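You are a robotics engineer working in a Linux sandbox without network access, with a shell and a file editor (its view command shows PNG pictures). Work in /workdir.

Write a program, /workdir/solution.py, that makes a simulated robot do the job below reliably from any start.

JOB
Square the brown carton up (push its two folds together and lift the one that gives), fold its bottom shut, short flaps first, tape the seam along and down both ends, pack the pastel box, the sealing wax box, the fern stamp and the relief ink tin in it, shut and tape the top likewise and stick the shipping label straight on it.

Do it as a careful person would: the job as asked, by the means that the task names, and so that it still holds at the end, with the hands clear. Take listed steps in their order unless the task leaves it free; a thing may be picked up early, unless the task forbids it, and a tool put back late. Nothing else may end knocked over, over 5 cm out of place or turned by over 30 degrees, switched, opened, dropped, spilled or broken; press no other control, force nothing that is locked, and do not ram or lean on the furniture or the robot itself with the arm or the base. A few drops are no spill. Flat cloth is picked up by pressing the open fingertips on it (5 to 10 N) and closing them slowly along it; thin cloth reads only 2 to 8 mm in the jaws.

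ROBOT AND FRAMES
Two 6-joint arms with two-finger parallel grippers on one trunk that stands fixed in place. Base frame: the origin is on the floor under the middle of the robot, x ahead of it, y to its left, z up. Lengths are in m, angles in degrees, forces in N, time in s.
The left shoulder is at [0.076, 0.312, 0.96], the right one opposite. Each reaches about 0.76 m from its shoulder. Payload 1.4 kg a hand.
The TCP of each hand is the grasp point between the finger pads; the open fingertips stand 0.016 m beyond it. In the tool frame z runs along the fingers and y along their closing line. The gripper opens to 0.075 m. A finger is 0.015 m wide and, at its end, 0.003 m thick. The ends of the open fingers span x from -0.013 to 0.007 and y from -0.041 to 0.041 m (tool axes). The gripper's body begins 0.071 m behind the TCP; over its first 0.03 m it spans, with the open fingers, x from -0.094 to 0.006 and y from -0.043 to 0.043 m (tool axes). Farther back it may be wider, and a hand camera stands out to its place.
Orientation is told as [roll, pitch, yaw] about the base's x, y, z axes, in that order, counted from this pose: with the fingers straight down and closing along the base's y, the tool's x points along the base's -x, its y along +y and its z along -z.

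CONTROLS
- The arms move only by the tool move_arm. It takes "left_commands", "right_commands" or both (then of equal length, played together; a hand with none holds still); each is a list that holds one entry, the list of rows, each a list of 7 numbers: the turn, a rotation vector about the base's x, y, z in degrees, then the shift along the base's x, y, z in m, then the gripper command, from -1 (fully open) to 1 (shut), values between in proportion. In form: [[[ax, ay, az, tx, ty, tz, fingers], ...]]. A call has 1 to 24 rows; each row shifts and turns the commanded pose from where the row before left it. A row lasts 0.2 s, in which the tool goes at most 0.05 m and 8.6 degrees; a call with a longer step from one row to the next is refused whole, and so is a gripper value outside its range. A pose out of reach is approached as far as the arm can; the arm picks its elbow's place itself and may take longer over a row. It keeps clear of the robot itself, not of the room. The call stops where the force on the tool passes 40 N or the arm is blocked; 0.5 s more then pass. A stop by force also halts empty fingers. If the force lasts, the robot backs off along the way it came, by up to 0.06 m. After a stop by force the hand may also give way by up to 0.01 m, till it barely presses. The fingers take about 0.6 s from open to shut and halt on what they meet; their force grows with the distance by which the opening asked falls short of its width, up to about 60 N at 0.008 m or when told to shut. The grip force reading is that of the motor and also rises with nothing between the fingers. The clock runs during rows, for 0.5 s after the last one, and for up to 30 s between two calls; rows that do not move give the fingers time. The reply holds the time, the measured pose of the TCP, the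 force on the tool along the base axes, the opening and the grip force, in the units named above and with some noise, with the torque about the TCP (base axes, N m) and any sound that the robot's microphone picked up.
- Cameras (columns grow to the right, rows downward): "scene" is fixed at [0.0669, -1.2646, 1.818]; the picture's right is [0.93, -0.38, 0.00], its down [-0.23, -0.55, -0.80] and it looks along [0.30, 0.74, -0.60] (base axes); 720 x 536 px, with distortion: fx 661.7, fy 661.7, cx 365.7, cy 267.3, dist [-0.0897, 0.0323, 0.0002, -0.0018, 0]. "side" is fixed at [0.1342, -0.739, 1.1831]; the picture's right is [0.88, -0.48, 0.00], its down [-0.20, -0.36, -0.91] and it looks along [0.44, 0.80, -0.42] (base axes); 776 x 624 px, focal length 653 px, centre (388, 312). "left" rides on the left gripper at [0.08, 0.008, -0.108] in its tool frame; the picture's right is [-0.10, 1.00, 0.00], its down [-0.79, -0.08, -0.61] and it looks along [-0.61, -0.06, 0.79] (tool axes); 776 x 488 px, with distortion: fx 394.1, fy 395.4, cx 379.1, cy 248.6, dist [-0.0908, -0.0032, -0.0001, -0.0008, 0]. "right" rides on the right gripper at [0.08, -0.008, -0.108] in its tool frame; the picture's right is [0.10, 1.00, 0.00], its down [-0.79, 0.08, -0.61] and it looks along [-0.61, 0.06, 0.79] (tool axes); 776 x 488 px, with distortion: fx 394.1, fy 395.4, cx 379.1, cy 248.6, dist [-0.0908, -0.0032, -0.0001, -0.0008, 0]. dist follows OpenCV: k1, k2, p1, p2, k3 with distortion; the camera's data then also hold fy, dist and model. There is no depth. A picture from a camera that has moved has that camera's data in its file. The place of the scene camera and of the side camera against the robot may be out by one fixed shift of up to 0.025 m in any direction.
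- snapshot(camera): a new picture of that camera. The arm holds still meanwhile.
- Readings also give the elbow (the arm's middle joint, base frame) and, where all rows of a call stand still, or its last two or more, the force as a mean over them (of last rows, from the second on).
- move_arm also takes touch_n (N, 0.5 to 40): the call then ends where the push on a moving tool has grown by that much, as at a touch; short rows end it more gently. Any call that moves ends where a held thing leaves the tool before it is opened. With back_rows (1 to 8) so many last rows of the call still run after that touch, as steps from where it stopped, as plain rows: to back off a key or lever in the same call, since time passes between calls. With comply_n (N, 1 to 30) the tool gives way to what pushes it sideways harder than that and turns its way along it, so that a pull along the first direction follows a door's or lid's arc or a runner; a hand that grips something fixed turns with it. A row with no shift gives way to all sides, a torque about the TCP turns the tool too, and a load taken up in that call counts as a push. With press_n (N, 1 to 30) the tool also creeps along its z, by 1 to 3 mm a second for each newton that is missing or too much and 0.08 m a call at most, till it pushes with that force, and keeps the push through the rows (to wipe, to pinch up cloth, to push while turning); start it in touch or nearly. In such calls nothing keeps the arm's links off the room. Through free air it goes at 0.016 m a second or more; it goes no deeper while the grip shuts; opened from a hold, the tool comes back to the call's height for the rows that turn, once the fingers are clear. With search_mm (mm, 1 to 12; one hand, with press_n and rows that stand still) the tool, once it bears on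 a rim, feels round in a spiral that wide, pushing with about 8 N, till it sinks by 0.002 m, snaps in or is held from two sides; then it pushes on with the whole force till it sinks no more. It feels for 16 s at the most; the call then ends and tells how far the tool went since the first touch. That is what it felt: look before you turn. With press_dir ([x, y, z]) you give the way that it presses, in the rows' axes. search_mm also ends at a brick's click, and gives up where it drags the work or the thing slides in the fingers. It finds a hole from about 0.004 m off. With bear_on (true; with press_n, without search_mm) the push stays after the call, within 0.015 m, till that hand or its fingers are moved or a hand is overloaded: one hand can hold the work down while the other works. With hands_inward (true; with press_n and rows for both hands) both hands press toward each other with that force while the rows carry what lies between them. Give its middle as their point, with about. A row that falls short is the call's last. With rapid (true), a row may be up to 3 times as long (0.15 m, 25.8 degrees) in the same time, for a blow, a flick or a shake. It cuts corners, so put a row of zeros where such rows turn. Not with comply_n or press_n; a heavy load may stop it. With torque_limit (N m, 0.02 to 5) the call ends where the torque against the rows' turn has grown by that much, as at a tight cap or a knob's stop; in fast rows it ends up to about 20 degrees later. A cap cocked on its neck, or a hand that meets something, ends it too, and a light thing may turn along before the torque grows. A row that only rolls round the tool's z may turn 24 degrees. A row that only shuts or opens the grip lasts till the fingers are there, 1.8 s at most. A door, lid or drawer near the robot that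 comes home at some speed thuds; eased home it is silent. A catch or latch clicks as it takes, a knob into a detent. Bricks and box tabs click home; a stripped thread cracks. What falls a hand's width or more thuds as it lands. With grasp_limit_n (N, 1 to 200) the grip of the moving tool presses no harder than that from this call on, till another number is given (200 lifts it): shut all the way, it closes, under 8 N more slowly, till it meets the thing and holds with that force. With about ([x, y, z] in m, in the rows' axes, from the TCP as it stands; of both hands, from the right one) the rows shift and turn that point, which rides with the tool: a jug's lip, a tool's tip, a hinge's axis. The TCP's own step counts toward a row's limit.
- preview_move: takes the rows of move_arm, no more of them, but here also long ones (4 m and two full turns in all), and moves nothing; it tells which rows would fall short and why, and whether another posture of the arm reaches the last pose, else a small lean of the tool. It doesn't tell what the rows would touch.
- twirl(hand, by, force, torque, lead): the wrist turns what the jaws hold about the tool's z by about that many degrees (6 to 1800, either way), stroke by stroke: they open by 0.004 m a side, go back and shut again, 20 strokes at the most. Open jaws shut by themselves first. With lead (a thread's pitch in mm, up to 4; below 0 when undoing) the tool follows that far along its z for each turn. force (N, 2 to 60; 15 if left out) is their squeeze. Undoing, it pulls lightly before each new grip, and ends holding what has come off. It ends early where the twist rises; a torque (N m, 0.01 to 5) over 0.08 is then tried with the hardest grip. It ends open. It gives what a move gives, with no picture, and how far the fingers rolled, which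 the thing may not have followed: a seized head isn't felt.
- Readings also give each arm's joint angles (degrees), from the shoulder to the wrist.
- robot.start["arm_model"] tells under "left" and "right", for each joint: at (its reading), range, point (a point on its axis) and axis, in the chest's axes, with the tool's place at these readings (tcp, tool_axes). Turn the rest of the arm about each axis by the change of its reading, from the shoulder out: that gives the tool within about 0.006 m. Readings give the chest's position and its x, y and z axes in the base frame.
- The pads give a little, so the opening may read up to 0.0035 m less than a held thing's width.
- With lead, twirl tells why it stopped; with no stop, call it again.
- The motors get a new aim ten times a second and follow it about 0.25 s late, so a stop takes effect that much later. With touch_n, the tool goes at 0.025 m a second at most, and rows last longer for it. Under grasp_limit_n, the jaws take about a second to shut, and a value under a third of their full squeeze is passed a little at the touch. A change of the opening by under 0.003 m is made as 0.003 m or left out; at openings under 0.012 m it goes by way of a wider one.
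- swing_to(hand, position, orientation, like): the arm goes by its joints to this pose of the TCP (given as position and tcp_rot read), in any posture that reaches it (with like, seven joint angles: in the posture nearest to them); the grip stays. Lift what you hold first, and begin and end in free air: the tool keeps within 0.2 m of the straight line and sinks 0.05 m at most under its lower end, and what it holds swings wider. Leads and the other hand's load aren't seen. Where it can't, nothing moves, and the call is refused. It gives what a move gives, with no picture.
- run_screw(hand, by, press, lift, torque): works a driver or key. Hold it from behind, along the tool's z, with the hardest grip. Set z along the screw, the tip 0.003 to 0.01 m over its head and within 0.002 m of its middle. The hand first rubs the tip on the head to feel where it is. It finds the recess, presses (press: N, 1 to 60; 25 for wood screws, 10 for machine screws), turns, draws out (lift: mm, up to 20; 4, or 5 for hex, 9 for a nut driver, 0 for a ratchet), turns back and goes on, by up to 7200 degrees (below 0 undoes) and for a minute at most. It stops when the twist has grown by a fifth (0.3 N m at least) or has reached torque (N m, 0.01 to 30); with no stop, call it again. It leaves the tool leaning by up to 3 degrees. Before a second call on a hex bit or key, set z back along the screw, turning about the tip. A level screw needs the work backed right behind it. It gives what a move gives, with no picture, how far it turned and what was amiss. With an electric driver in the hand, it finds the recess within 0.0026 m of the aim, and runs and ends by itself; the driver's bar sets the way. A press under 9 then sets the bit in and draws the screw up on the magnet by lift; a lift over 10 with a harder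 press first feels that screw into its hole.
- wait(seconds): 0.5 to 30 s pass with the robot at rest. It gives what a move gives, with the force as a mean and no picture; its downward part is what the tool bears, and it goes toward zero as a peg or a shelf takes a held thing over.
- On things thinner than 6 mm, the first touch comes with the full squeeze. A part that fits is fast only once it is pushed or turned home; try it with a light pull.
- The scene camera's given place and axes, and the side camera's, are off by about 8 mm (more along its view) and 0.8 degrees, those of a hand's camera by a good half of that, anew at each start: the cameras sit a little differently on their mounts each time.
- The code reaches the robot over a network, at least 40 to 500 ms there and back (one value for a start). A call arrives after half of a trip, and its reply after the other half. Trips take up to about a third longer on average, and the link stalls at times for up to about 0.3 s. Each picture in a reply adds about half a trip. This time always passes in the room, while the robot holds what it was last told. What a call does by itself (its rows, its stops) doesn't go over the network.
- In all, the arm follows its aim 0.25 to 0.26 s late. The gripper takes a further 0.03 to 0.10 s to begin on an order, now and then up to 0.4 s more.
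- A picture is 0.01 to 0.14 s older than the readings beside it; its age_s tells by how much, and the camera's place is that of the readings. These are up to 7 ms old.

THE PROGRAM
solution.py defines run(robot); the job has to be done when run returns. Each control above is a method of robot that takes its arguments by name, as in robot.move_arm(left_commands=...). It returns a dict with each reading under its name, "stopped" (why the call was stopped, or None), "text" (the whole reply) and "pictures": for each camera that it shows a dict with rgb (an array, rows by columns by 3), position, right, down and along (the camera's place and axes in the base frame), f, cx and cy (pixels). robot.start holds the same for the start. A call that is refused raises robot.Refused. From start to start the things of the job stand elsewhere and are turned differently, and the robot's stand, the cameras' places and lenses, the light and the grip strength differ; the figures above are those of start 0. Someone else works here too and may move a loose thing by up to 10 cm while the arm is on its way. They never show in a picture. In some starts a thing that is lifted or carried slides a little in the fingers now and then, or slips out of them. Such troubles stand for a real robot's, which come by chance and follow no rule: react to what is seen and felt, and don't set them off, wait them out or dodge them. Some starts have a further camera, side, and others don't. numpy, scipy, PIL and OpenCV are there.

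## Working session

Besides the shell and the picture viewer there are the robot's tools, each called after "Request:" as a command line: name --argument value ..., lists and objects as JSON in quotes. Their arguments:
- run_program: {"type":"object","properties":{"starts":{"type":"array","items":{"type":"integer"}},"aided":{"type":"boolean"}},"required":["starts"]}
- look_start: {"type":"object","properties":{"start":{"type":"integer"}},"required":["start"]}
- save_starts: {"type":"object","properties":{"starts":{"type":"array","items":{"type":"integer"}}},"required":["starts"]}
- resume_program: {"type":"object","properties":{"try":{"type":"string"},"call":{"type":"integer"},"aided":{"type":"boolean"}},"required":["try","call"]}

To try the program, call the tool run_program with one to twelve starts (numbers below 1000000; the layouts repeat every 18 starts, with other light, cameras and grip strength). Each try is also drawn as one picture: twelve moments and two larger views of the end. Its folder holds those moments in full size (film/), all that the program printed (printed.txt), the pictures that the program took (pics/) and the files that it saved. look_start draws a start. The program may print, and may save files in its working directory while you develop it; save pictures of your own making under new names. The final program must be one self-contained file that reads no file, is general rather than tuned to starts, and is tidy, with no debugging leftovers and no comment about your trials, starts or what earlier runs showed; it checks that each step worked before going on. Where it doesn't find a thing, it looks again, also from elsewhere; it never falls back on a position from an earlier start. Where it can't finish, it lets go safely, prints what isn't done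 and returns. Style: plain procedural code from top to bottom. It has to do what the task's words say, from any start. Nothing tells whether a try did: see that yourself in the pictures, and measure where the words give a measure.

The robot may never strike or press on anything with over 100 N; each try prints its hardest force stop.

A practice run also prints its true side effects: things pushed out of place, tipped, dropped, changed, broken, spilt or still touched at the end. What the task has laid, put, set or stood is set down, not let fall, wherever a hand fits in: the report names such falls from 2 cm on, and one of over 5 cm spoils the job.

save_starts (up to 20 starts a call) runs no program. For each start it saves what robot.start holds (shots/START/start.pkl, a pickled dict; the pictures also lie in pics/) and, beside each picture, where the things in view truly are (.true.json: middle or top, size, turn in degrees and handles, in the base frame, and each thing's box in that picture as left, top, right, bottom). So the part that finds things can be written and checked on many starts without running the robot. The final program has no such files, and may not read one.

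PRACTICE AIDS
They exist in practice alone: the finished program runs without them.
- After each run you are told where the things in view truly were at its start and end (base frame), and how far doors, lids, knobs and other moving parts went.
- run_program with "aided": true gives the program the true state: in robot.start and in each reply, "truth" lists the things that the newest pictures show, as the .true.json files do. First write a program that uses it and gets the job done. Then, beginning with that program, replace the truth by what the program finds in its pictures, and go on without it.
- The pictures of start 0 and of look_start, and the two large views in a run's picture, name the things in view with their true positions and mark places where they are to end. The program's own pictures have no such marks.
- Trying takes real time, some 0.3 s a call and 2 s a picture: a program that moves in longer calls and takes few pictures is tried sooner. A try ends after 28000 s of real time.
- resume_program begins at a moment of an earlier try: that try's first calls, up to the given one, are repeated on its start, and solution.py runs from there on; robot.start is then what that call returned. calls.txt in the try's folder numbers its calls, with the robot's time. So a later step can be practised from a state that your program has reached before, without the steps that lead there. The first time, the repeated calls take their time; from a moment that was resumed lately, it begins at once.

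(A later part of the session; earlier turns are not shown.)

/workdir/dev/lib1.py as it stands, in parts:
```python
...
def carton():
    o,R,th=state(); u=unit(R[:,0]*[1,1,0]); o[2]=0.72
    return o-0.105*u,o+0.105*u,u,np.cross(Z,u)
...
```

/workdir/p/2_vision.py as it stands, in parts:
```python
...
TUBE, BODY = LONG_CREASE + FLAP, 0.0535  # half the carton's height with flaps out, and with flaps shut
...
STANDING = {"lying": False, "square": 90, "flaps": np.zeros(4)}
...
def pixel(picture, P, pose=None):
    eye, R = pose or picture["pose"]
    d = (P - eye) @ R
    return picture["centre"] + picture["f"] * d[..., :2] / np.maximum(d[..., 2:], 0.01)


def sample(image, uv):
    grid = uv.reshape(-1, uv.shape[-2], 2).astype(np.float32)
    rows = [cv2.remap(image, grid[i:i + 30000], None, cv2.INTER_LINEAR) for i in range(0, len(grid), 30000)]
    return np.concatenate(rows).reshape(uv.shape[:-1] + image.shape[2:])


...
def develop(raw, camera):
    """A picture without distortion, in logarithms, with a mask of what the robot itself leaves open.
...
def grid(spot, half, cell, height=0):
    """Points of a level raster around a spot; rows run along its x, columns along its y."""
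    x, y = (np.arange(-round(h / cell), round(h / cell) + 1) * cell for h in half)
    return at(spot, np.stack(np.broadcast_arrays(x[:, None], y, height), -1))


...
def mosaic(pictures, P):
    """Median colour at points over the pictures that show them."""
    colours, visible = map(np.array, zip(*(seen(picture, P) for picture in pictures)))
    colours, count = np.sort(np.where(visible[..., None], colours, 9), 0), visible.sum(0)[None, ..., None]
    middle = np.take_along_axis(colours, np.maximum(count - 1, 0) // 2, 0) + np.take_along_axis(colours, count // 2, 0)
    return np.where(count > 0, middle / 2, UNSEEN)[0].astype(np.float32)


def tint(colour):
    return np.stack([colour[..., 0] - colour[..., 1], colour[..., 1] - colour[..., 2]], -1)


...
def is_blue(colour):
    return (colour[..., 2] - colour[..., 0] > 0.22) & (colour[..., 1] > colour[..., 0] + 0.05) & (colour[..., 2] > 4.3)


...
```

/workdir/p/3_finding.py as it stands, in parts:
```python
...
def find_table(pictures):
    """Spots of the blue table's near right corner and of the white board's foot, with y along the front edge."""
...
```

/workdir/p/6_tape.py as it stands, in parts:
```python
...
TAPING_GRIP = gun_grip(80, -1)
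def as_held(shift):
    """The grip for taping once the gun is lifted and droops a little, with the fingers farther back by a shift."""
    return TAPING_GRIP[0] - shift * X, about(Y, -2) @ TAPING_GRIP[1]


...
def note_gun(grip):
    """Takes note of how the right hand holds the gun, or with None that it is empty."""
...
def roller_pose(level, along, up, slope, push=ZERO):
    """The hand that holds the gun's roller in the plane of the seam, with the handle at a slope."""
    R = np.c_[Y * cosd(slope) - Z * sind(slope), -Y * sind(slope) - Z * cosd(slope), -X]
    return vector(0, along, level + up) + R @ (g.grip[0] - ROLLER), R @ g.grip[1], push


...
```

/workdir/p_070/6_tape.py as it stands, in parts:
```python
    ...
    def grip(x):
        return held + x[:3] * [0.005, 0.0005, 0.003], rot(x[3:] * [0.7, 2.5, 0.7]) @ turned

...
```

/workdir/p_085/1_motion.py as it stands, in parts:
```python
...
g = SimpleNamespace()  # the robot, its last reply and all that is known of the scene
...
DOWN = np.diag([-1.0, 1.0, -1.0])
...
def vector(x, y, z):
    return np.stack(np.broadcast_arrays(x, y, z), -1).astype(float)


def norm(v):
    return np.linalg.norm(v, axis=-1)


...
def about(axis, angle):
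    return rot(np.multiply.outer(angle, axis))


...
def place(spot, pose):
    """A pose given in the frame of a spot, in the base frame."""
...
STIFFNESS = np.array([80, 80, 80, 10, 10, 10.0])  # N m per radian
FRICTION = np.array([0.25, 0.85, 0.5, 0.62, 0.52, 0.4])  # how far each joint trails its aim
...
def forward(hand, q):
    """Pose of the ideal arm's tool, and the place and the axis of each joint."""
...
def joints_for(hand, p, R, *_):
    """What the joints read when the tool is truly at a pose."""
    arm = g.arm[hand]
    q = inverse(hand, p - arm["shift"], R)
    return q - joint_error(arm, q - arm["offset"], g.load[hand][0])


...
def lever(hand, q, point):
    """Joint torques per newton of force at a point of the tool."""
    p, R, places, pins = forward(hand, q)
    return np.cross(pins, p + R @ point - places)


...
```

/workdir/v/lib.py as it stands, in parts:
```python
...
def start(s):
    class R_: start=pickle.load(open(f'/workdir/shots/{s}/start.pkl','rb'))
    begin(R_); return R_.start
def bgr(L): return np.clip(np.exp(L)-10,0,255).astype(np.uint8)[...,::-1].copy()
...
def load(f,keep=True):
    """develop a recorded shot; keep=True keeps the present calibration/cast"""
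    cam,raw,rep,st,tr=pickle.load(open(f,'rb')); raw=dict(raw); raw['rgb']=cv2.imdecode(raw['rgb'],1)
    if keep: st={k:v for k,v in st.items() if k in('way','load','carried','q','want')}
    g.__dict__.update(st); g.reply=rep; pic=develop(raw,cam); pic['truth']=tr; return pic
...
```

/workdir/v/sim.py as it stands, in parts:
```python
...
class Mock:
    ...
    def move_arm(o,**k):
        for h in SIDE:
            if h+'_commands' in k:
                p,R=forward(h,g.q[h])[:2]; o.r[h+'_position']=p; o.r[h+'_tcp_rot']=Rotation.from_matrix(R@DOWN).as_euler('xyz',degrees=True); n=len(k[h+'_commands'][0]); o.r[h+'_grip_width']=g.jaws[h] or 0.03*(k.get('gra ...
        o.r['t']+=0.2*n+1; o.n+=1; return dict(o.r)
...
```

View /workdir/view/b.jpg

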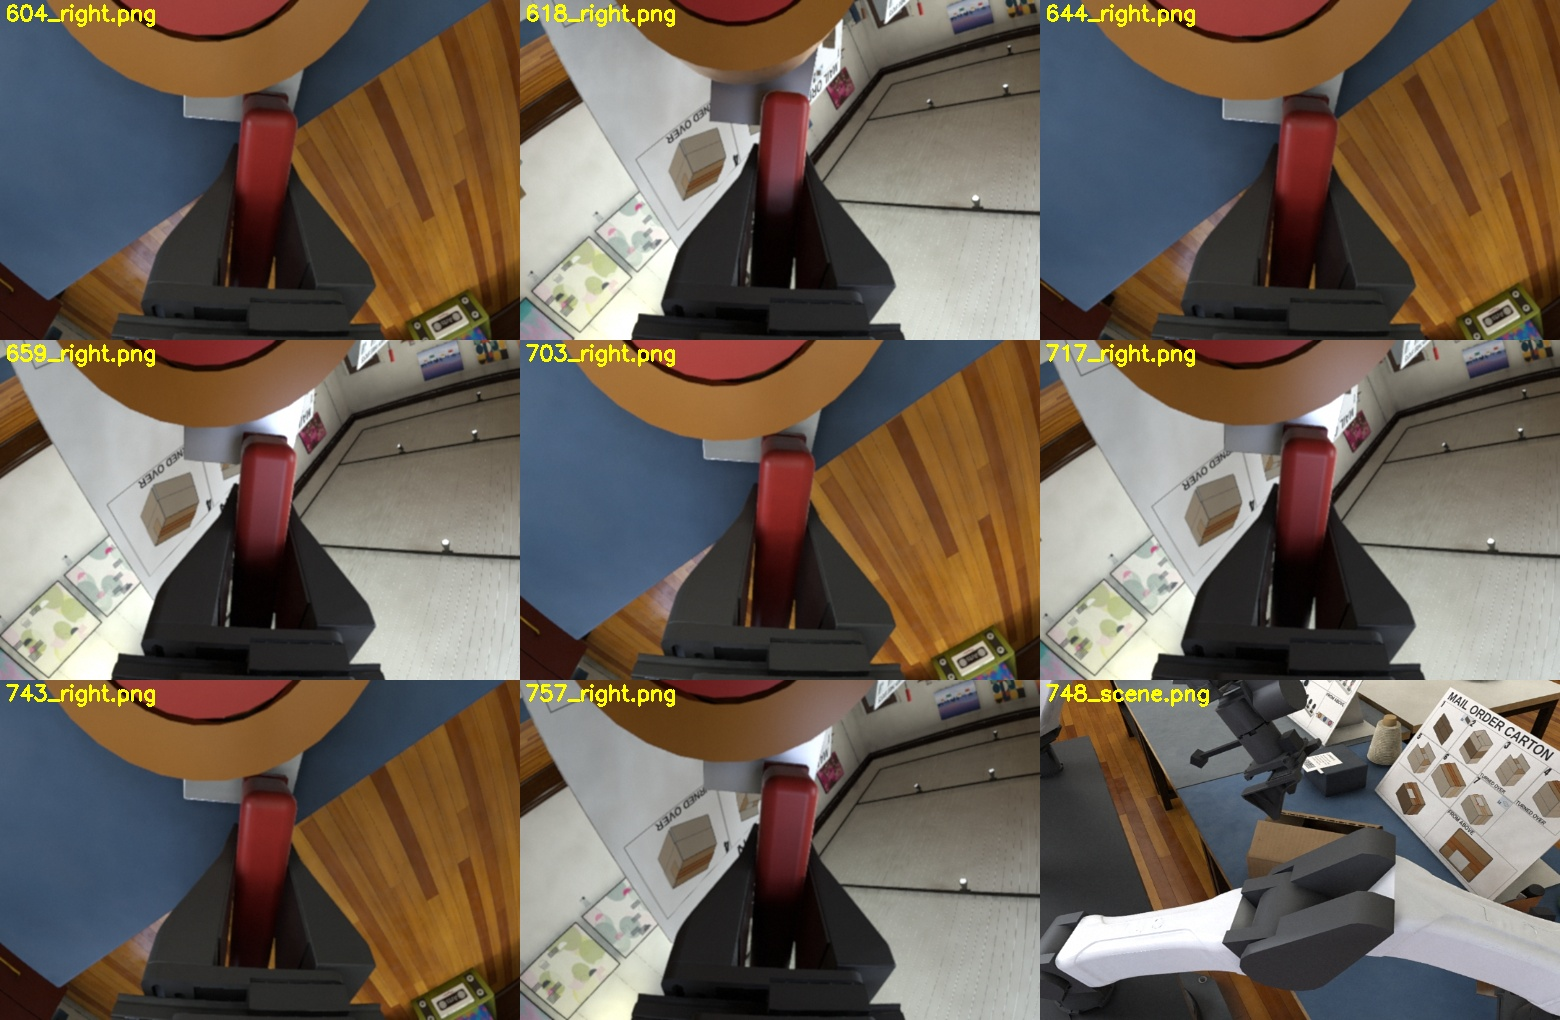

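View /workdir/view/c.jpg

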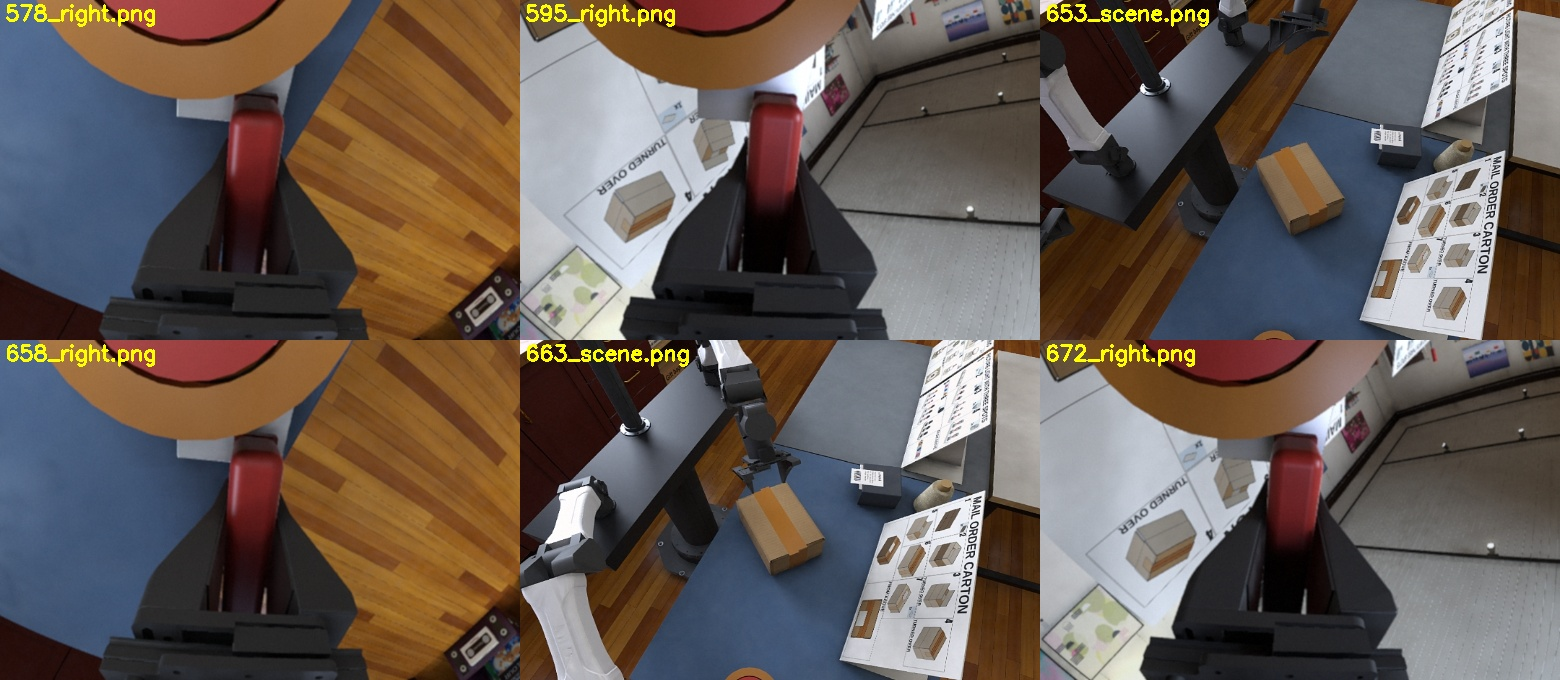

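```bash
cd /workdir; grep -l "was blocked" runs/08*/log.txt runs/07*/log.txt 2>/dev/null | head -20; for r in runs/084_* runs/085_*; do echo $r; grep -A1 -B1 "roll shift" $r/log.txt | grep -E "roll shift|roller" | cut -c1-110 | head -12; done; sed -n 1,200p p/2_vision.py | grep -n "def develop" -A32; cat p/9_dev.py | head -90
```

```text
runs/080_start39/log.txt
runs/080_start47/log.txt
runs/081_start61/log.txt
runs/081_start68/log.txt
runs/073_start5/log.txt
runs/074_start14/log.txt
runs/074_start16/log.txt
runs/074_start5/log.txt
runs/074_start7/log.txt
runs/074_start9/log.txt
runs/078_start39/log.txt
runs/084_start73
   roll shift 4.00000000000008 0.5957594
   roll shift -1.1999999999998887 0.6188736
   roll shift 6.200000000000067 0.576354
   roll shift -0.9999999999998899 0.6249342
runs/084_start81
   roll shift 5.000000000000074 0.49696422
   roll shift -2.999999999999878 0.58063436
   roll shift 2.6000000000000885 0.536082
   roll shift -0.3999999999998935 0.6534097
runs/084_start85
runs/084_start87
   roll shift 4.400000000000078 0.41327286
   roll shift 1.0408340855860843e-13 0.48597288
   roll shift 3.800000000000081 0.42384863
   roll shift -0.799999999999891 0.5622678
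runs/084_start88
   roll shift 4.400000000000078 0.49020338
   roll shift -2.3999999999998813 0.58120155
   roll shift 4.600000000000076 0.49875498
   roll shift -1.5999999999998862 0.6071634
runs/085_start74
   roll shift 3.000000000000086 0.6534631
   roll shift -2.799999999999879 0.5496025
   roll shift 2.4000000000000896 0.64860296
   roll shift -1.3999999999998876 0.5835762
runs/085_start75
   roll shift 2.8000000000000873 0.5566459
   roll shift -1.3999999999998876 0.57651854
   roll shift 4.200000000000078 0.5366688
   roll shift 5.60000000000007 0.64160466
runs/085_start77
   roll shift 2.2000000000000908 0.68049955
   roll shift -2.59999999999988 0.5907779
   roll shift 5.400000000000071 0.57924366
   roll shift -0.9999999999998899 0.6405003
runs/085_start83
   roll shift 0.20000000000010287 0.5312362
   roll shift -1.5999999999998862 0.6576774
   roll shift 3.000000000000086 0.50174713
   roll shift -3.1999999999998767 0.70959854
116:def develop(raw, camera):
117-    """A picture without distortion, in logarithms, with a mask of what the robot itself leaves open.
118-
119-    A camera's colour cast is taken from the blue table in its first picture.
120-    """
121-    hand = camera if camera in SIDE else None
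122-    f = raw["f"] * (0.92 if hand else 1)
123-    lens = np.array([[raw["f"], 0, raw["cx"]], [0, raw.get("fy", raw["f"]), raw["cy"]], [0, 0, 1.0]])
124-    ideal = np.array([[f, 0, raw["cx"]], [0, f, raw["cy"]], [0, 0, 1.0]])
125-    rgb = cv2.undistort(np.maximum(raw["rgb"], 1), lens, np.array(raw.get("dist", [0] * 5), float), None, ideal)
126-    told = np.array(raw["position"], float), np.c_[raw["right"], raw["down"], raw["along"]]
127-    picture = {"camera": camera, "hand": hand, "f": f, "centre": ideal[:2, 2], "told": told,
128-               "log": cv2.GaussianBlur(np.log(rgb.astype(np.float32) + 10), (0, 0), 0.7)}
129-    hidden = cv2.dilate((rgb.max(2) == 0).astype(np.uint8), np.ones((9, 9)))
130-    if hand:
131-        p, R = read_pose(hand)
132-        picture.update(told=((told[0] - p) @ R, R.T @ told[1]), q=joints(hand), way=g.way[hand],
133-                       weight=g.load[hand][0], width=opening(hand))
134-        rail = options((-0.094, 0.009), (-0.06, 0.06), (-0.066, -0.09)).T
135-        for corners in (finger_solid(opening(hand), 1), finger_solid(opening(hand), -1), rail):
136-            uv = pixel(picture, corners, picture["told"])
137-            cv2.fillConvexPoly(hidden, cv2.convexHull(uv.astype(np.int32)), 1)
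138-    picture["pose"] = camera_pose(picture)
139-    rows, columns = np.indices(hidden.shape)[:, ::8, ::8]
140-    rays = np.c_[(np.c_[columns.ravel(), rows.ravel()] - picture["centre"]) / f, np.ones(rows.size)]
141-    trunk = crosses(picture["pose"][0], picture["pose"][0] + rays @ picture["pose"][1].T, TRUNK).reshape(rows.shape)
142-    hidden |= cv2.resize(trunk.astype(np.uint8), hidden.shape[::-1])
143-    for mask, part, arms in (("bare", np.s_[:29], set(SIDE) - {hand}), ("open", np.s_[29:], SIDE)):
144-        for arm in arms:
145-            P, radii = (values[part] for values in balls(arm, measured(arm)))
146-            depths = (P - picture["pose"][0]) @ picture["pose"][1][:, 2]
147-            for uv, depth, radius in zip(pixel(picture, P[None])[0], depths, radii):
148-                if depth > 0.06:

# ================================================================ development harness
import pickle, os, copy, glob, time, traceback
np.set_printoptions(precision=3, suppress=True, linewidth=200)
D = SimpleNamespace(f=None, seen={}, step=0, skip=0, shots=0, quiet=False, first={})
def log(*a): print(*a, file=D.f, flush=True)
def ints(v): return ','.join(str(int(round(x))) for x in v)
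def state(): return copy.deepcopy({k: v for k, v in g.__dict__.items() if k not in ('robot', 'reply')})
def T(name): return D.seen.get(name) or {'centre': np.zeros(3), 'tilt': 0}
def note(r):
    for t in r.get('truth', []) or []: D.seen[t['name']] = t; D.first.setdefault(t['name'], t)
    extra = [l[:170] for l in r['text'].split('\n') if l and not l.startswith(('t:', 'left_', 'right_', 'chest', 'left joints allow', 'right joints allow', 'stops so far', 'picture', 'truth'))]
    if extra and r.get('t', 0) > 0: log('   TEXT', extra)
class Proxy:
    def __init__(o, r): o.r = r; o.start = r.start; o.Refused = r.Refused
    def __getattr__(o, name):
        def call(**k):
            r = getattr(o.r, name)(**k); note(r)
            if name == 'snapshot':
                raw = dict(r['pictures'][k['camera']]); raw['rgb'] = cv2.imencode('.png', raw['rgb'])[1]
                pickle.dump((k['camera'], raw, {a: b for a, b in {**g.reply, **r}.items() if a not in ('pictures', 'text')}, state(), dict(D.seen)), open(f'shot{D.shots:03d}.pkl', 'wb')); log('   shot', D.shots, k['camera']); D.shots += 1
            if name == 'swing_to': log('   SWING', k['hand'])
            return r
        return call
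def brief(h):
    p, R = measured(h); c, C, F = g.want[h]; w = opening(h)
    return f"{h[0].upper()} {ints(p*1000)} e{ints((p-c)*1000)}/{norm(rotvec(R@C.T)):.0f} F{ints(force(h))} m{slack(g.q[h]):.0f}" + (f' w{w*1000:.1f}' if 0 < w < 0.07 else '')
def true_carton():
    tr = [t for t in g.reply.get('truth', []) or [] if t['name'].startswith('brown carton') and 'centre' in t]
    w = [t['now'] if 'back' not in t['name'] else 180 - t['now'] for t in tr if t['name'].endswith('wall')]
    if len(tr) < 3: return None
    th = D.th = np.mean(w) if w else getattr(D, 'th', 90); e = np.array([cosd(th), 0, sind(th)]); m = np.array([-sind(th), 0, cosd(th)]); L = []; M = []; fl = {}
    W = {'front': (0*X, -Z), 'right': (0.105*X+0.07*e, -m), 'back': (0.14*e, Z), 'left': (-0.105*X+0.07*e, m)}
    for t in tr:
        k = t['name'].split()[2:] or ['front', 'wall']; c, o = W[k[0]]; c = c + 0.00175*o
        if k[1] == 'wall':
            L.append(c); M.append(t['centre'])
            if 'axis' in t: L.append(c-0.1*Y); M.append(np.array(t['centre'])+0.1*np.array(t['axis']))
        else:
            s = Y if k[1] == 'top' else -Y; p = c+s*(0.0507 if k[0] in ('front', 'back') else 0.0467); fl[k[0][0]+k[1][0]] = t['now']
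            L += [p, p+0.0356*(s*cosd(t['now'])-o*sind(t['now']))]; M += [t['pivot'], t['centre']]
    L = np.array(L); M = np.array(M); R = Rotation.align_vectors(M-M.mean(0), L-L.mean(0))[0].as_matrix()
    return M.mean(0)-R@L.mean(0)+R@(0.07*e), R, th, fl
def truth_line():
    t = true_carton()
    if t is None: return ''
    c, R, th, fl = t; up = max(abs(R[2, 1]), abs(R[2, 2]))
    return f" | c{ints(c*1000)} psi{wrap(azimuth(R[:,0])+90):.0f} th{th:.0f} " + (f'tilt{np.degrees(np.arccos(min(1,up))):.0f} ' if up < 0.9985 else '') + ' '.join(f'{k}{a:.0f}' for k, a in sorted(fl.items()) if min(abs(a), abs(a-90)) > 2.5)
_go = go
def go(left=None, right=None, **k):
    try: _go(left, right, **k)
    finally:
        hands = [h for h, t in (('left', left), ('right', right)) if t is not None or h in (k.get('jaws') or {})]
        line = truth_line(); log(f"t{g.reply['t']:.1f}", *map(brief, hands), line if line != getattr(D, 'line', '') else ''); D.line = line
_route = route
def route(*a):
    r = _route(*a)
    if r[0] > 0.004: log(f'   lack {a[0]} {r[0]*1000:.0f}')
    return r
_begin = begin
def begin(robot):
    D.f = open('log.txt', 'w'); D.no = int(os.getcwd().split('start')[-1].split('_')[0]); D.t0 = time.time(); note(robot.start); _begin(Proxy(robot))
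    if robot.start['t'] > 0:
        for f in sorted(glob.glob(f'/workdir/runs/*_start{D.no}/mark*.pkl'), reverse=True):
            t, pos, step, st, seen, first = pickle.load(open(f, 'rb'))
            if abs(t-robot.start['t']) < 0.35 and all(np.abs(np.array(pos[h])-robot.start[h+'_position']).max() < 0.002 for h in SIDE):
                g.__dict__.update(st); D.skip = step; D.seen = {**seen, **D.seen}; D.first = first; log('resumed', f); break
        else: log('NO MATCH'); raise SystemExit
def steps(*names):
    for name in names:
        def wrapped(*a, _f=globals()[name], _n=name, **k):
            if D.quiet: return _f(*a, **k)
            D.step += 1
            if D.step < D.skip: return
            if D.step > getattr(D, 'last', 999) or time.time() > DEADLINE_AT: log('== DEADLINE'); raise SystemExit
            pickle.dump((g.reply['t'], {h: g.reply[h+'_position'] for h in SIDE}, D.step, state(), D.seen, D.first), open(f'mark{D.step:02d}.pkl', 'wb'))
            log(f"== {D.step} {_n} {' '.join(x for x in a if isinstance(x, str))} t={g.reply['t']:.1f} real={time.time()-D.t0:.0f}"); D.quiet = True
            try: return _f(*a, **k)
            except Exception: log('FAIL', traceback.format_exc(limit=-4)); raise
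            finally: D.quiet = False
        wrapped.__name__ = name; globals()[name] = wrapped
def true_roller():
    t = [t for t in g.reply.get('truth', []) or [] if t['name'] == 'red tape gun']; c = true_carton()
    if not t or 'handles' not in t[0] or c is None: return ''
    psi = wrap(azimuth(c[1][:, 0])+90-g.carton['spot'][2], 180)+g.carton['spot'][2]; M = about(Z, psi); H = np.array(t[0]['handles'][0]); d = unit(np.array(t[0]['centre'])-H); n = unit(np.cross(d, np.cross(-M[:, 0], d)))
    gx = about(-n, 10.5)@d; return 'true ' + ints(1000*(H+0.235*gx-0.032*np.cross(n, gx)-c[0])@M)
_locate = locate_carton
def locate_carton(*a, **k):
    r = _locate(*a, **k); t = true_carton(); c = g.carton; line = f"   LOCATED {ints(c['spot']*[1000,1000,1])} sq{c['square']:.0f} fl{ints(c['flaps'])} moved{r*1000:.0f}"
    if t is not None: line += f" err {ints((c['spot'][:2]-t[0][:2])*1000)},{wrap(c['spot'][2]-azimuth(t[1][:,0])-90,180):.1f} th{t[2]:.0f}"
```

```bash
cd /workdir; sed -n 535,598p runs/086_start79/calls.txt | tr '\n' ';'; echo; cat > /tmp/t82.py <<'E'
exec(open('/workdir/v/lib.py').read())
start(0)
def raw(f):
    d=json.load(open(f+'.json')); d['rgb']=cv2.imread(f+'.png')[...,::-1]; return d
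def ray(d,uv):
    K=np.array([[d['f'],0,d['cx']],[0,d.get('fy',d['f']),d['cy']],[0,0,1]]); n=cv2.undistortPoints(np.array([[uv]],float),K,np.array(d.get('dist',[0]*5),float))[0,0]
    v=n[0]*np.array(d['right'])+n[1]*np.array(d['down'])+np.array(d['along']); p=np.array(d['position']); return p+v*(0.72-p[2])/v[2]
P='/workdir/runs/086_start82/pics/'
d=raw(P+'114_right'); s=np.array([776/520,488/340])
print('corners by hand cam',ray(d,np.array([882-520,458-340])*s),ray(d,np.array([617-520,500-340])*s))
d=raw(P+'112_right'); print('hand cam at lay',d['position'],d['along'])
d=raw(P+'100_right'); print('hand cam at take',d['position'],d['along'])
import re as _r
ims=[]
for f in sorted(glob.glob(P+'0[0-5]*_*.json')):
    b=f[:-5]; cam=b.split('_')[-1]
    if cam=='side' or b.split('/')[-1].startswith('000'): continue
    d=raw(b); ims.append((b,cam,d))
print([b.split('/')[-1] for b,_,_ in ims])
pickle.dump(ims,open('/tmp/ims82.pkl','wb'))
E
python3 /tmp/t82.py; cat p/2_vision.py | sed -n 1,140p
```

```text
535 1125.1 s move_arm;536 1125.4 s snapshot;537 1127.8 s move_arm;538 1128.8 s move_arm;539 1129.7 s move_arm;540 1130.8 s move_arm;541 1132.9 s move_arm;542 1133.2 s snapshot;543 1135.3 s move_arm;544 1139.9 s move_arm;545 1140.1 s snapshot;546 1140.6 s snapshot;547 1141.0 s snapshot;548 1145.0 s move_arm;549 1146.0 s move_arm;550 1146.9 s move_arm;551 1148.7 s move_arm;552 1150.0 s move_arm;553 1151.4 s move_arm;554 1152.7 s move_arm;555 1154.1 s move_arm;556 1160.1 s move_arm;557 1162.3 s move_arm;558 1163.4 s move_arm;559 1163.7 s snapshot;560 1164.8 s move_arm;561 1166.5 s move_arm;562 1168.0 s move_arm;563 1169.6 s move_arm;564 1171.1 s move_arm;565 1172.5 s move_arm;566 1174.7 s move_arm;567 1176.9 s move_arm;568 1179.2 s move_arm;569 1180.4 s move_arm;570 1181.3 s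 move_arm;571 1182.5 s move_arm;572 1185.3 s move_arm;573 1187.0 s move_arm;574 1189.6 s move_arm;575 1190.6 s move_arm;576 1192.1 s move_arm;577 1196.1 s move_arm;578 1200.7 s move_arm;579 1202.7 s move_arm;580 1203.8 s move_arm;581 1205.2 s move_arm;582 1208.4 s move_arm;583 1210.5 s move_arm;584 1212.5 s move_arm;585 1214.9 s move_arm;586 1216.9 s move_arm;587 1218.5 s move_arm;588 1222.7 s move_arm;589 1225.2 s move_arm;590 1226.3 s move_arm;591 1227.6 s move_arm;592 1231.2 s move_arm;593 1233.3 s move_arm;594 1234.8 s move_arm;595 1239.0 s move_arm;596 1244.7 s move_arm;597 1249.8 s move_arm;598 1250.8 s swing_to;
corners by hand cam [ 0.276 -0.609  0.72 ] [ 0.948 -0.617  0.72 ]
hand cam at lay [0.2434, -0.7673, 0.8662] [0.9242, 0.2855, -0.2537]
hand cam at take [0.2656, -0.5587, 0.8678] [0.9277, 0.2814, -0.2451]
['001_scene', '004_scene', '007_right', '009_right', '012_right', '014_right', '020_right', '022_right', '025_right', '028_right', '032_left', '034_left', '037_left', '041_left', '043_left', '046_left', '048_left', '051_left', '054_left', '056_left', '059_scene']

# ---------------------------------------------------------------- the things

LONG, SHORT, CARD = 0.105, 0.07, 0.0035  # half the carton's length and width between creases; its card
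LONG_CREASE, SHORT_CREASE, FLAP = 0.0507, 0.0467, 0.0712  # creases from the carton's middle; flap length
TUBE, BODY = LONG_CREASE + FLAP, 0.0535  # half the carton's height with flaps out, and with flaps shut
BLUE, BROWN = np.array([4.39, 4.6, 4.81]), np.array([5.06, 4.86, 4.54])  # table and card, as log RGB
UNSEEN = BLUE - 0.55
GOODS = {"relief ink tin": (0.05, 0.05, 0.035), "pastel box": (0.085, 0.048, 0.022),
         "sealing wax box": (0.075, 0.036, 0.02), "fern stamp": (0.056, 0.044, 0.024)}
LABEL = (0.09, 0.06, 0.075)  # its length, its width, and its height on the feeder
HUB, ROLLER = np.array([0.1894, 0.0265, 0]), np.array([0.295, -0.032, 0])  # from the end of the gun's handle
GUN_HEIGHT = 0.029  # of its middle, where it lies
FLAT = {"lying": True, "square": 2, "foot": 0, "flaps": np.zeros(4)}
LYING = {**FLAT, "square": 90}
STANDING = {"lying": False, "square": 90, "flaps": np.zeros(4)}


def carton_level(carton):
    """Height of the carton's middle."""
    return CARD + SHORT * sind(carton["square"]) if carton["lying"] else BODY if carton["foot"] else TUBE


def carton_solids(**changes):
    """Walls and flaps of the carton.  Its spot is under its middle, with y along the long walls.

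    It stands on its foot end or lies with that end toward the spot's x.  "square" is the angle between its
    walls and "foot" that of the flaps at the foot end; "flaps" has those of the other end: the near and the
    far long flap, the right and the left short one.
    """
    if g.carton is None:
        return []
    carton = {**g.carton, **changes}
    slant = np.array([cosd(carton["square"]), 0, sind(carton["square"])])
    across, solids = np.cross(slant, Y), []
    walls = (-SHORT * slant, X, -Z), (SHORT * slant, -X, Z), (LONG * X, slant, -across), (-LONG * X, -slant, across)
    sizes = [(LONG, LONG_CREASE)] * 2 + [(SHORT, SHORT_CREASE)] * 2
    for (centre, along, out), (length, crease), flap_angle in zip(walls, sizes, carton["flaps"]):
        centre = centre + CARD / 2 * out
        solids.append((centre, np.c_[along, Y, out], (length, crease, CARD / 2)))
        for way, angle in ((-Y, flap_angle), (Y, carton["foot"])):
            flap = way * cosd(angle) - out * sind(angle)
            solids.append((centre + crease * way + FLAP / 2 * flap, np.c_[along, flap, np.cross(along, flap)],
                           (length - CARD, FLAP / 2, CARD / 2)))
    middle = at(carton["spot"], carton_level(carton) * Z)
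    R = about(Z, carton["spot"][2]) @ (np.c_[-Y, X, Z] if carton["lying"] else np.c_[-Y, -Z, X])
    return [(middle + R @ centre, R @ frame, np.array(half)) for centre, frame, half in solids]


def carton_points(**changes):
    """Points all over the carton."""
    steps = options(np.linspace(-1, 1, 6), (-1, 0, 1), [0]).T
    return np.vstack([middle + steps * half @ R.T for middle, R, half in carton_solids(**changes)])


TABLE_TOP = [block(ZERO, (0.5, 0, -0.5), (1, 1.5, 0.5))]


def surroundings(but=()):
    """All that stands on the table besides the carton, as solids."""
    solids = [block(ZERO, (0.5, 0, 0.04), (1, 1.5, 0.04))]
    if g.feeder is not None:
        solids = [block(g.feeder, (0.045, 0, 0.037), (0.06, 0.058, 0.037)),
                  block(g.feeder, (-0.03, 0, 0.056), (0.015, 0.03, 0.021))] * ("feeder" not in but)
    if g.board is not None:
        tilt = about(Z, g.board[2]) @ about(Y, 30)
        solids.append((origin(g.board) + tilt @ [0.05, 0, 0.15], tilt, np.array([0.05, 1, 0.165])))
    if g.gun is not None and "gun" not in but:
        roll = beside(g.gun, *HUB[:2])
        solids += [block(roll + turn * Z, 0.029 * Z, (0.052, 0.021, 0.029)) for turn in range(0, 180, 45)]
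        solids += [block(g.gun, (0.065, 0, 0.023), (0.065, 0.012, 0.023)),
                   block(g.gun, (0.27, -0.008, 0.03), (0.038, 0.037, 0.03))]
    for name, spot in g.goods.items():
        if name not in but:
            solids.append(block(spot, GOODS[name] * Z / 2, np.array(GOODS[name]) / 2))
    return solids


def everything():
    """All solids, with the carton in each of the states that it may be in."""
    return TABLE_TOP + surroundings() + [solid for state in g.states for solid in carton_solids(**state)]


# ---------------------------------------------------------------- seeing

def camera_pose(picture, arm=None, error=None):
    """Where a picture was truly taken from: the camera's place, and its right, down and along as columns."""
    hand, (place_told, axes_told) = picture["hand"], picture["told"]
    if hand is None:
        error = g.scene_error if error is None else error
        return place_told + error[:3], rot(error[3:]) @ axes_told
    arm, q = arm or g.arm[hand], picture["q"]
    p, R, _, _ = forward(hand, q + joint_error(arm, q, picture["weight"]) - 0.1 * picture["way"])
    return p + arm["shift"] + R @ (place_told + arm["mount"][:3]), R @ rot(arm["mount"][3:]) @ axes_told


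def pixel(picture, P, pose=None):
    eye, R = pose or picture["pose"]
    d = (P - eye) @ R
    return picture["centre"] + picture["f"] * d[..., :2] / np.maximum(d[..., 2:], 0.01)


def sample(image, uv):
    grid = uv.reshape(-1, uv.shape[-2], 2).astype(np.float32)
    rows = [cv2.remap(image, grid[i:i + 30000], None, cv2.INTER_LINEAR) for i in range(0, len(grid), 30000)]
    return np.concatenate(rows).reshape(uv.shape[:-1] + image.shape[2:])


def finger_solid(width, side):
    """Corners of a finger's hull in the tool frame."""
    return np.array([(x, side * (width / 2 + y), z) for x, y, z in (
        (0.009, -0.002, 0.018), (-0.013, -0.002, 0.018), (0.009, 0.006, 0.018), (-0.013, 0.006, 0.018),
        (0.009, -0.002, -0.06), (0.009, 0.03, -0.055), (-0.094, -0.002, -0.06), (-0.094, 0.024, -0.06))])


def develop(raw, camera):
    """A picture without distortion, in logarithms, with a mask of what the robot itself leaves open.

    A camera's colour cast is taken from the blue table in its first picture.
    """
    hand = camera if camera in SIDE else None
    f = raw["f"] * (0.92 if hand else 1)
    lens = np.array([[raw["f"], 0, raw["cx"]], [0, raw.get("fy", raw["f"]), raw["cy"]], [0, 0, 1.0]])
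    ideal = np.array([[f, 0, raw["cx"]], [0, f, raw["cy"]], [0, 0, 1.0]])
    rgb = cv2.undistort(np.maximum(raw["rgb"], 1), lens, np.array(raw.get("dist", [0] * 5), float), None, ideal)
    told = np.array(raw["position"], float), np.c_[raw["right"], raw["down"], raw["along"]]
    picture = {"camera": camera, "hand": hand, "f": f, "centre": ideal[:2, 2], "told": told,
               "log": cv2.GaussianBlur(np.log(rgb.astype(np.float32) + 10), (0, 0), 0.7)}
    hidden = cv2.dilate((rgb.max(2) == 0).astype(np.uint8), np.ones((9, 9)))
    if hand:
        p, R = read_pose(hand)
        picture.update(told=((told[0] - p) @ R, R.T @ told[1]), q=joints(hand), way=g.way[hand],
                       weight=g.load[hand][0], width=opening(hand))
        rail = options((-0.094, 0.009), (-0.06, 0.06), (-0.066, -0.09)).T
        for corners in (finger_solid(opening(hand), 1), finger_solid(opening(hand), -1), rail):
            uv = pixel(picture, corners, picture["told"])
            cv2.fillConvexPoly(hidden, cv2.convexHull(uv.astype(np.int32)), 1)
    picture["pose"] = camera_pose(picture)
    rows, columns = np.indices(hidden.shape)[:, ::8, ::8]
    rays = np.c_[(np.c_[columns.ravel(), rows.ravel()] - picture["centre"]) / f, np.ones(rows.size)]
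```

```bash
cd /workdir; sed -n 148,215p p/2_vision.py; cat > /tmp/t80.py <<'E'
exec(open('/workdir/v/lib.py').read())
st=start(0); ref=develop(st['pictures']['right'],'right'); told=ref['told']
def pic(f):
    d=json.load(open(f[:-4]+'.json')); rgb=cv2.imread(f)[...,::-1]; F=d['f']*0.92
    lens=np.array([[d['f'],0,d['cx']],[0,d['fy'],d['cy']],[0,0,1.]]); ideal=np.array([[F,0,d['cx']],[0,F,d['cy']],[0,0,1.]])
    rgb=cv2.undistort(np.maximum(rgb,1),lens,np.array(d['dist'],float),None,ideal)
    return {'f':F,'centre':ideal[:2,2],'pose':told,'log':cv2.GaussianBlur(np.log(rgb.astype(np.float32)+10),(0,0),0.7)},d
def shift(p,grip):
    shifts=np.arange(0.017,-0.017,-0.0002); P=vector(0.1354+shifts[:,None],np.linspace(0.015,0.025,7),0.0235)
    y=tint(sample(p['log'],pixel(p,(P-grip[0])@grip[1])).mean(1))[:,1]; return shifts[4+(y[:-8]-y[8:]).argmax()]
for run in ('086_start80','086_start79','086_start78'):
    fs=sorted(glob.glob(f'/workdir/runs/{run}/pics/*_right.png')); prev=None
    for f in fs:
        im=cv2.imread(f).astype(int); c=im[220:260,370:395].mean((0,1)); t=im[5:15,330:350].mean((0,1))
        if c[2]>1.8*c[1] and t[2]>1.3*t[1]:
            p,d=pic(f)
            if d['along'][2]<0: s1=shift(p,TAPING_GRIP); prev=s1
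            elif prev is not None:
                h=as_held(prev); print(run,f[-13:-10],'first %.1f'%(1000*prev),'second by droop 0,2,4,6,8,10,12:',[round(1000*shift(p,(h[0],about(Y,-a)@TAPING_GRIP[1])),1) for a in range(0,13,2)])
for spot in ((0.467,-0.161,46),(0.461,-0.152,42),(0.44,-0.24,37)):
    g.carton={**STANDING,'foot':90,'spot':np.array(spot)}; note_gun(as_held(0.003)); out=[]
    for stn in ((-0.134,-0.001,53),(-0.09,0.074,70),(0.089,0.065,100),(0.097,0.074,115),(0.116,0.072,132),(0.129,0.056,143),(0.129,0.006,133),(0.15,0.006,115),(0.15,0.1,115),(0,0.13,80)):
        pose=place(g.carton['spot'],roller_pose(BODY,*stn)); q=joints_for('right',*pose); w,m,_=g.load['right']; sag=np.degrees(w*lever('right',q,m)[:,2]/STIFFNESS)
        lag=lambda k:1000*norm(forward('right',q+sag+k*FRICTION*np.clip(sag,-1,1))[0]-forward('right',q)[0]); out.append('%.0f/%.0f/%.0f'%(lag(1),lag(0),lag(-0.7)))
    print(spot,out)
E
python3 /tmp/t80.py
cat > /tmp/t82b.py <<'E'
exec(open('/workdir/v/lib.py').read())
st=start(0); ims=pickle.load(open('/tmp/ims82.pkl','rb')); pics=[]
for b,cam,d in ims:
    if cam=='scene': pics.append(develop(d,'scene')); continue
    t=st['pictures'][cam]; p0,R0=[np.array(st[cam+'_position']),Rotation.from_euler('xyz',st[cam+'_tcp_rot'],degrees=True).as_matrix()@DOWN]
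    tp,tR=(np.array(t['position'])-p0)@R0,R0.T@np.c_[t['right'],t['down'],t['along']]
    R=Rotation.from_matrix(np.c_[d['right'],d['down'],d['along']]@tR.T).as_matrix(); p=np.array(d['position'])-R@tp
    g.reply=dict(st); g.reply[cam+'_position']=p; g.reply[cam+'_tcp_rot']=Rotation.from_matrix(R@DOWN).as_euler('xyz',degrees=True); pics.append(develop(d,cam))
pickle.dump(pics,open('/tmp/pics82.pkl','wb'))
print(find_table(pics[1:]),find_table(pics[:2]))
P=grid(np.array([0.4,-0.1,0]),(0.55,0.8),0.004); m=mosaic(pics[1:],P); cv2.imwrite('/workdir/view/d.jpg',cv2.resize(np.vstack([bgr(m),np.repeat(is_blue(m)[...,None]*255,3,2).astype(np.uint8)]),None,fx=1.6,fy=1.6))
E
python3 /tmp/t82b.py
```

```text
                if depth > 0.06:
                    cv2.circle(hidden, (int(uv[0]), int(uv[1])), int(f * (radius + 0.008) / depth), 1, -1)
        picture[mask] = 1 - hidden.astype(np.float32)
    if camera not in g.cast:
        colour, visible = seen(picture, grid(np.array([0.48, -0.1, 0]), (0.25, 0.45), 0.005))
        colour = colour[visible & (colour[..., 2] > 4.2)]
        blueness = colour[:, 2] - colour[:, 0]
        g.cast[camera] = np.median(colour[blueness > np.percentile(blueness, 70)], 0) - BLUE
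    picture["log"] -= g.cast[camera].astype(np.float32)
    return picture


def shoot(camera):
    g.reply = {**g.reply, **g.robot.snapshot(camera=camera)}
    return develop(g.reply["pictures"][camera], camera)


def grid(spot, half, cell, height=0):
    """Points of a level raster around a spot; rows run along its x, columns along its y."""
    x, y = (np.arange(-round(h / cell), round(h / cell) + 1) * cell for h in half)
    return at(spot, np.stack(np.broadcast_arrays(x[:, None], y, height), -1))


def seen(picture, P):
    """Colour at points, and whether they are in sight."""
    uv = pixel(picture, P)
    return sample(picture["log"], uv), sample(picture["open"], uv) > 0.9


def mosaic(pictures, P):
    """Median colour at points over the pictures that show them."""
    colours, visible = map(np.array, zip(*(seen(picture, P) for picture in pictures)))
    colours, count = np.sort(np.where(visible[..., None], colours, 9), 0), visible.sum(0)[None, ..., None]
    middle = np.take_along_axis(colours, np.maximum(count - 1, 0) // 2, 0) + np.take_along_axis(colours, count // 2, 0)
    return np.where(count > 0, middle / 2, UNSEEN)[0].astype(np.float32)


def tint(colour):
    return np.stack([colour[..., 0] - colour[..., 1], colour[..., 1] - colour[..., 2]], -1)


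def like(colour, model, spread=(0.13, 0.22), darker=0.7):
    """How much colours look like a model colour that may lie in shade, from 0 to 1."""
    shade = np.minimum(colour.mean(-1) - model.mean() + darker, 0) / 0.4
    return np.exp(-(((tint(colour) - tint(model)) / spread) ** 2).sum(-1) - shade ** 2).astype(np.float32)


def is_blue(colour):
    return (colour[..., 2] - colour[..., 0] > 0.22) & (colour[..., 1] > colour[..., 0] + 0.05) & (colour[..., 2] > 4.3)


def redness(colour):
    return np.clip((colour[..., 0] - colour[..., 1] - 0.45) / 0.25, 0, 1) * (colour[..., 1] - colour[..., 2] < 0.35)


def crosses(eye, P, solids):
    """Whether the lines of sight through points meet a solid."""
    met = np.zeros(len(P), bool)
    for middle, R, half in solids:
        start, ray = (eye - middle) @ R, (P - eye) @ R + 1e-12
        a, b = (-half - start) / ray, (half - start) / ray
        met |= np.maximum(np.minimum(a, b).max(1), 0) < np.maximum(a, b).min(1)
    return met


def outline(solids, eye, step=0.008):
    """Points on the solids' outline as seen from an eye: places, outward normals, numbers of their solids."""
    found = []
086_start80 295 first 0.6 second by droop 0,2,4,6,8,10,12: [np.float64(0.2), np.float64(-1.2), np.float64(-2.6), np.float64(-3.8), np.float64(-5.0), np.float64(-6.2), np.float64(-7.4)]
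086_start80 618 first -4.0 second by droop 0,2,4,6,8,10,12: [np.float64(13.2), np.float64(15.8), np.float64(14.6), np.float64(13.4), np.float64(12.4), np.float64(11.2), np.float64(10.2)]
086_start80 659 first 4.2 second by droop 0,2,4,6,8,10,12: [np.float64(3.8), np.float64(2.4), np.float64(1.2), np.float64(0.0), np.float64(-1.2), np.float64(-2.4), np.float64(-3.4)]
086_start80 717 first 4.2 second by droop 0,2,4,6,8,10,12: [np.float64(4.4), np.float64(3.0), np.float64(1.8), np.float64(0.6), np.float64(-0.6), np.float64(-1.6), np.float64(-2.8)]
086_start80 757 first 3.8 second by droop 0,2,4,6,8,10,12: [np.float64(5.8), np.float64(4.6), np.float64(3.2), np.float64(2.0), np.float64(1.0), np.float64(-0.2), np.float64(-1.2)]
086_start79 298 first 2.0 second by droop 0,2,4,6,8,10,12: [np.float64(0.0), np.float64(-1.4), np.float64(-2.6), np.float64(-4.0), np.float64(-5.2), np.float64(-6.4), np.float64(-7.6)]
086_start79 595 first 7.4 second by droop 0,2,4,6,8,10,12: [np.float64(0.0), np.float64(-1.4), np.float64(-2.6), np.float64(-4.0), np.float64(-5.0), np.float64(-6.2), np.float64(-7.4)]
086_start79 672 first 4.2 second by droop 0,2,4,6,8,10,12: [np.float64(0.0), np.float64(-1.4), np.float64(-2.6), np.float64(-4.0), np.float64(-5.2), np.float64(-6.2), np.float64(-7.4)]
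086_start78 313 first 1.4 second by droop 0,2,4,6,8,10,12: [np.float64(12.4), np.float64(11.2), np.float64(10.0), np.float64(9.0), np.float64(7.8), np.float64(6.8), np.float64(5.8)]
086_start78 374 first 4.0 second by droop 0,2,4,6,8,10,12: [np.float64(3.4), np.float64(2.2), np.float64(0.8), np.float64(-0.4), np.float64(-1.6), np.float64(-2.6), np.float64(-3.8)]
086_start78 679 first 1.6 second by droop 0,2,4,6,8,10,12: [np.float64(0.2), np.float64(-1.2), np.float64(-2.6), np.float64(-3.8), np.float64(-5.0), np.float64(-6.2), np.float64(-7.4)]
(0.467, -0.161, 46) ['42/29/20', '42/30/21', '57/45/36', '57/45/36', '46/34/26', '36/25/18', '41/30/22', '51/39/31', '53/41/33', '45/33/24']
(0.461, -0.152, 42) ['41/28/19', '43/30/21', '58/46/37', '55/43/34', '43/31/23', '34/24/16', '38/27/20', '49/37/28', '51/38/30', '47/35/27']
(0.44, -0.24, 37) ['38/26/17', '38/26/18', '55/43/35', '54/42/34', '39/29/22', '28/20/14', '33/24/17', '46/35/28', '48/37/29', '40/29/21']
(array([ 0.27 , -0.748,  0.   ]), array([ 0.65 , -0.748,  0.   ])) (array([ 0.278, -0.552,  0.   ]), array([ 0.7  , -0.552,  0.   ]))
```

View /workdir/view/d.jpg

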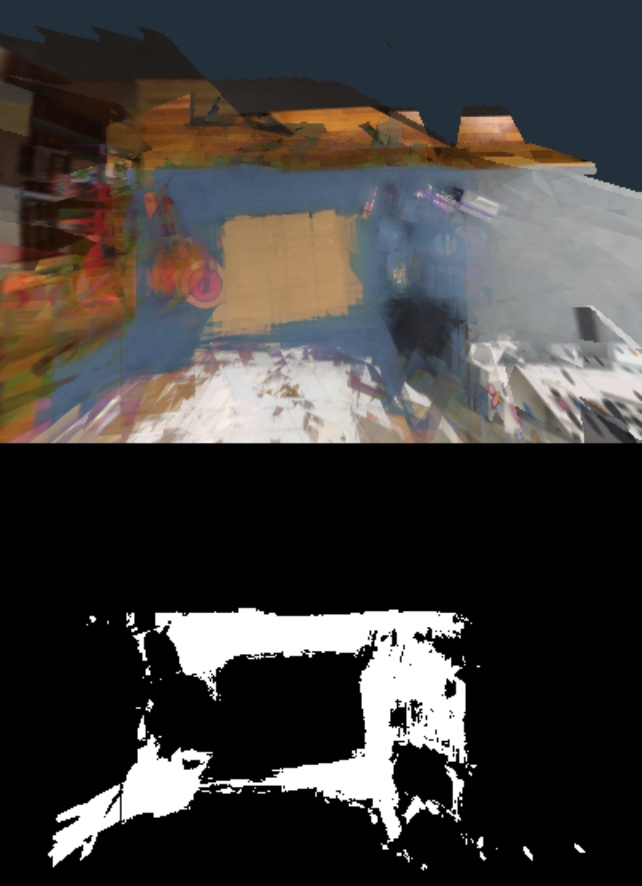

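```bash
cd /workdir; cat > /tmp/t80b.py <<'E'
src=open('/tmp/t80.py').read().split("for run in")[0]; exec(src)
for run in ('086_start80','086_start79','086_start78'):
    fs=sorted(glob.glob(f'/workdir/runs/{run}/pics/*_right.png')); out=[]
    for f in fs:
        im=cv2.imread(f).astype(int); c=im[220:260,370:395].mean((0,1)); t=im[5:15,330:350].mean((0,1))
        if c[2]>1.8*c[1] and t[2]>1.3*t[1]:
            p,d=pic(f); out.append('%s%s %.1f'%(f[-13:-10],'F' if d['along'][2]<0 else 'W',1000*shift(p,TAPING_GRIP)))
    print(run,out)
ims=[]
for a,b in (('80/pics/644','80/pics/659'),('80/pics/743','80/pics/757'),('80/pics/604','80/pics/618')):
    for x in (a,b):
        im=cv2.imread(f'/workdir/runs/086_start{x}_right.png')[0:330,230:530].copy()
        p={'f':394.1,'centre':np.array([379.1,248.6]),'pose':told}
        im=cv2.resize(im,None,fx=1.7,fy=1.7)
        for y in range(0,330,20): cv2.line(im,(0,int(y*1.7)),(25,int(y*1.7)),(0,255,0),1); cv2.putText(im,str(y),(28,int(y*1.7)+4),0,0.4,(0,255,0),1)
        ims.append(im)
cv2.imwrite('/workdir/view/e.jpg',np.vstack([np.hstack(ims[0::2]),np.hstack(ims[1::2])]))
p={'f':394.1,'centre':np.array([379.1,248.6]),'pose':told}
pts=np.array([(0.1354,0.02,0.0235),(0.13,0,0.014),(0.12,0.03,-0.027),(0.13,0.03,-0.027),(0.11,0.03,-0.027)])
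for name,grip in (('base',(TAPING_GRIP[0]-0.003*X,TAPING_GRIP[1])),('slide5',(TAPING_GRIP[0]-0.008*X,TAPING_GRIP[1])),('droop8',(TAPING_GRIP[0]-0.003*X,about(Y,-8)@TAPING_GRIP[1])),('down5',(TAPING_GRIP[0]-0.003*X+0.005*Z,TAPING_GRIP[1]))):
    print(name,np.round(pixel(p,(pts-grip[0])@grip[1])[:,1],1))
E
python3 /tmp/t80b.py; grep -h -B3 "w6[0-9]\.\|w5[89]\." runs/085_start74/log.txt | grep -A3 "w2[0-9]\." | grep -B1 "w[56][0-9]\." | grep "R .*w2[0-9]" | cut -c1-100 | head
```

```text
086_start80 ['274F 10.8', '277F 0.6', '282F 0.6', '295W 0.8', '346F 10.8', '599F 10.6', '604F 4.6', '608F -4.0', '618W 13.2', '640F 16.2', '644F 3.8', '648F 4.2', '659W 8.0', '698F 8.2', '703F 3.8', '707F 4.2', '717W 8.6', '740F 16.2', '743F 3.6', '747F 3.8', '757W 9.6']
086_start79 ['110F -10.4', '281F 8.2', '284F 1.8', '288F 2.0', '298W 2.0', '350F 12.4', '572F 12.2', '578F 4.2', '582F 7.4', '595W 7.4', '655F 15.0', '658F 4.0', '662F 4.2', '672W 4.2']
086_start78 ['296F 8.4', '299F 1.4', '303F 1.4', '313W 13.8', '357F 15.6', '360F 3.8', '364F 4.0', '374W 7.4', '425F 13.8', '659F 12.0', '665F 1.6', '669F 1.6', '679W 1.8', '729F 12.4']
base [145.7 165.5 153.1 124.2 180.2]
slide5 [122.8 145.9 138.9 108.9 166.9]
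droop8 [122.7 150.2 158.9 130.4 186. ]
down5 [140.7 160.3 149.7 121.5 176.1]
t291.6 R 383,-714,747 e2,-3,2/1 F0,0,-1 m14 w21.7 
t745.6 R 391,-713,741 e0,-1,0/1 F-1,0,1 m9 w21.7 
t1331.2 R 386,-717,739 e-2,-3,-2/1 F1,0,0 m10 w21.7 
t1473.8 R 523,-562,744 e2,-2,-1/1 F-1,1,1 m30 w21.7 
```

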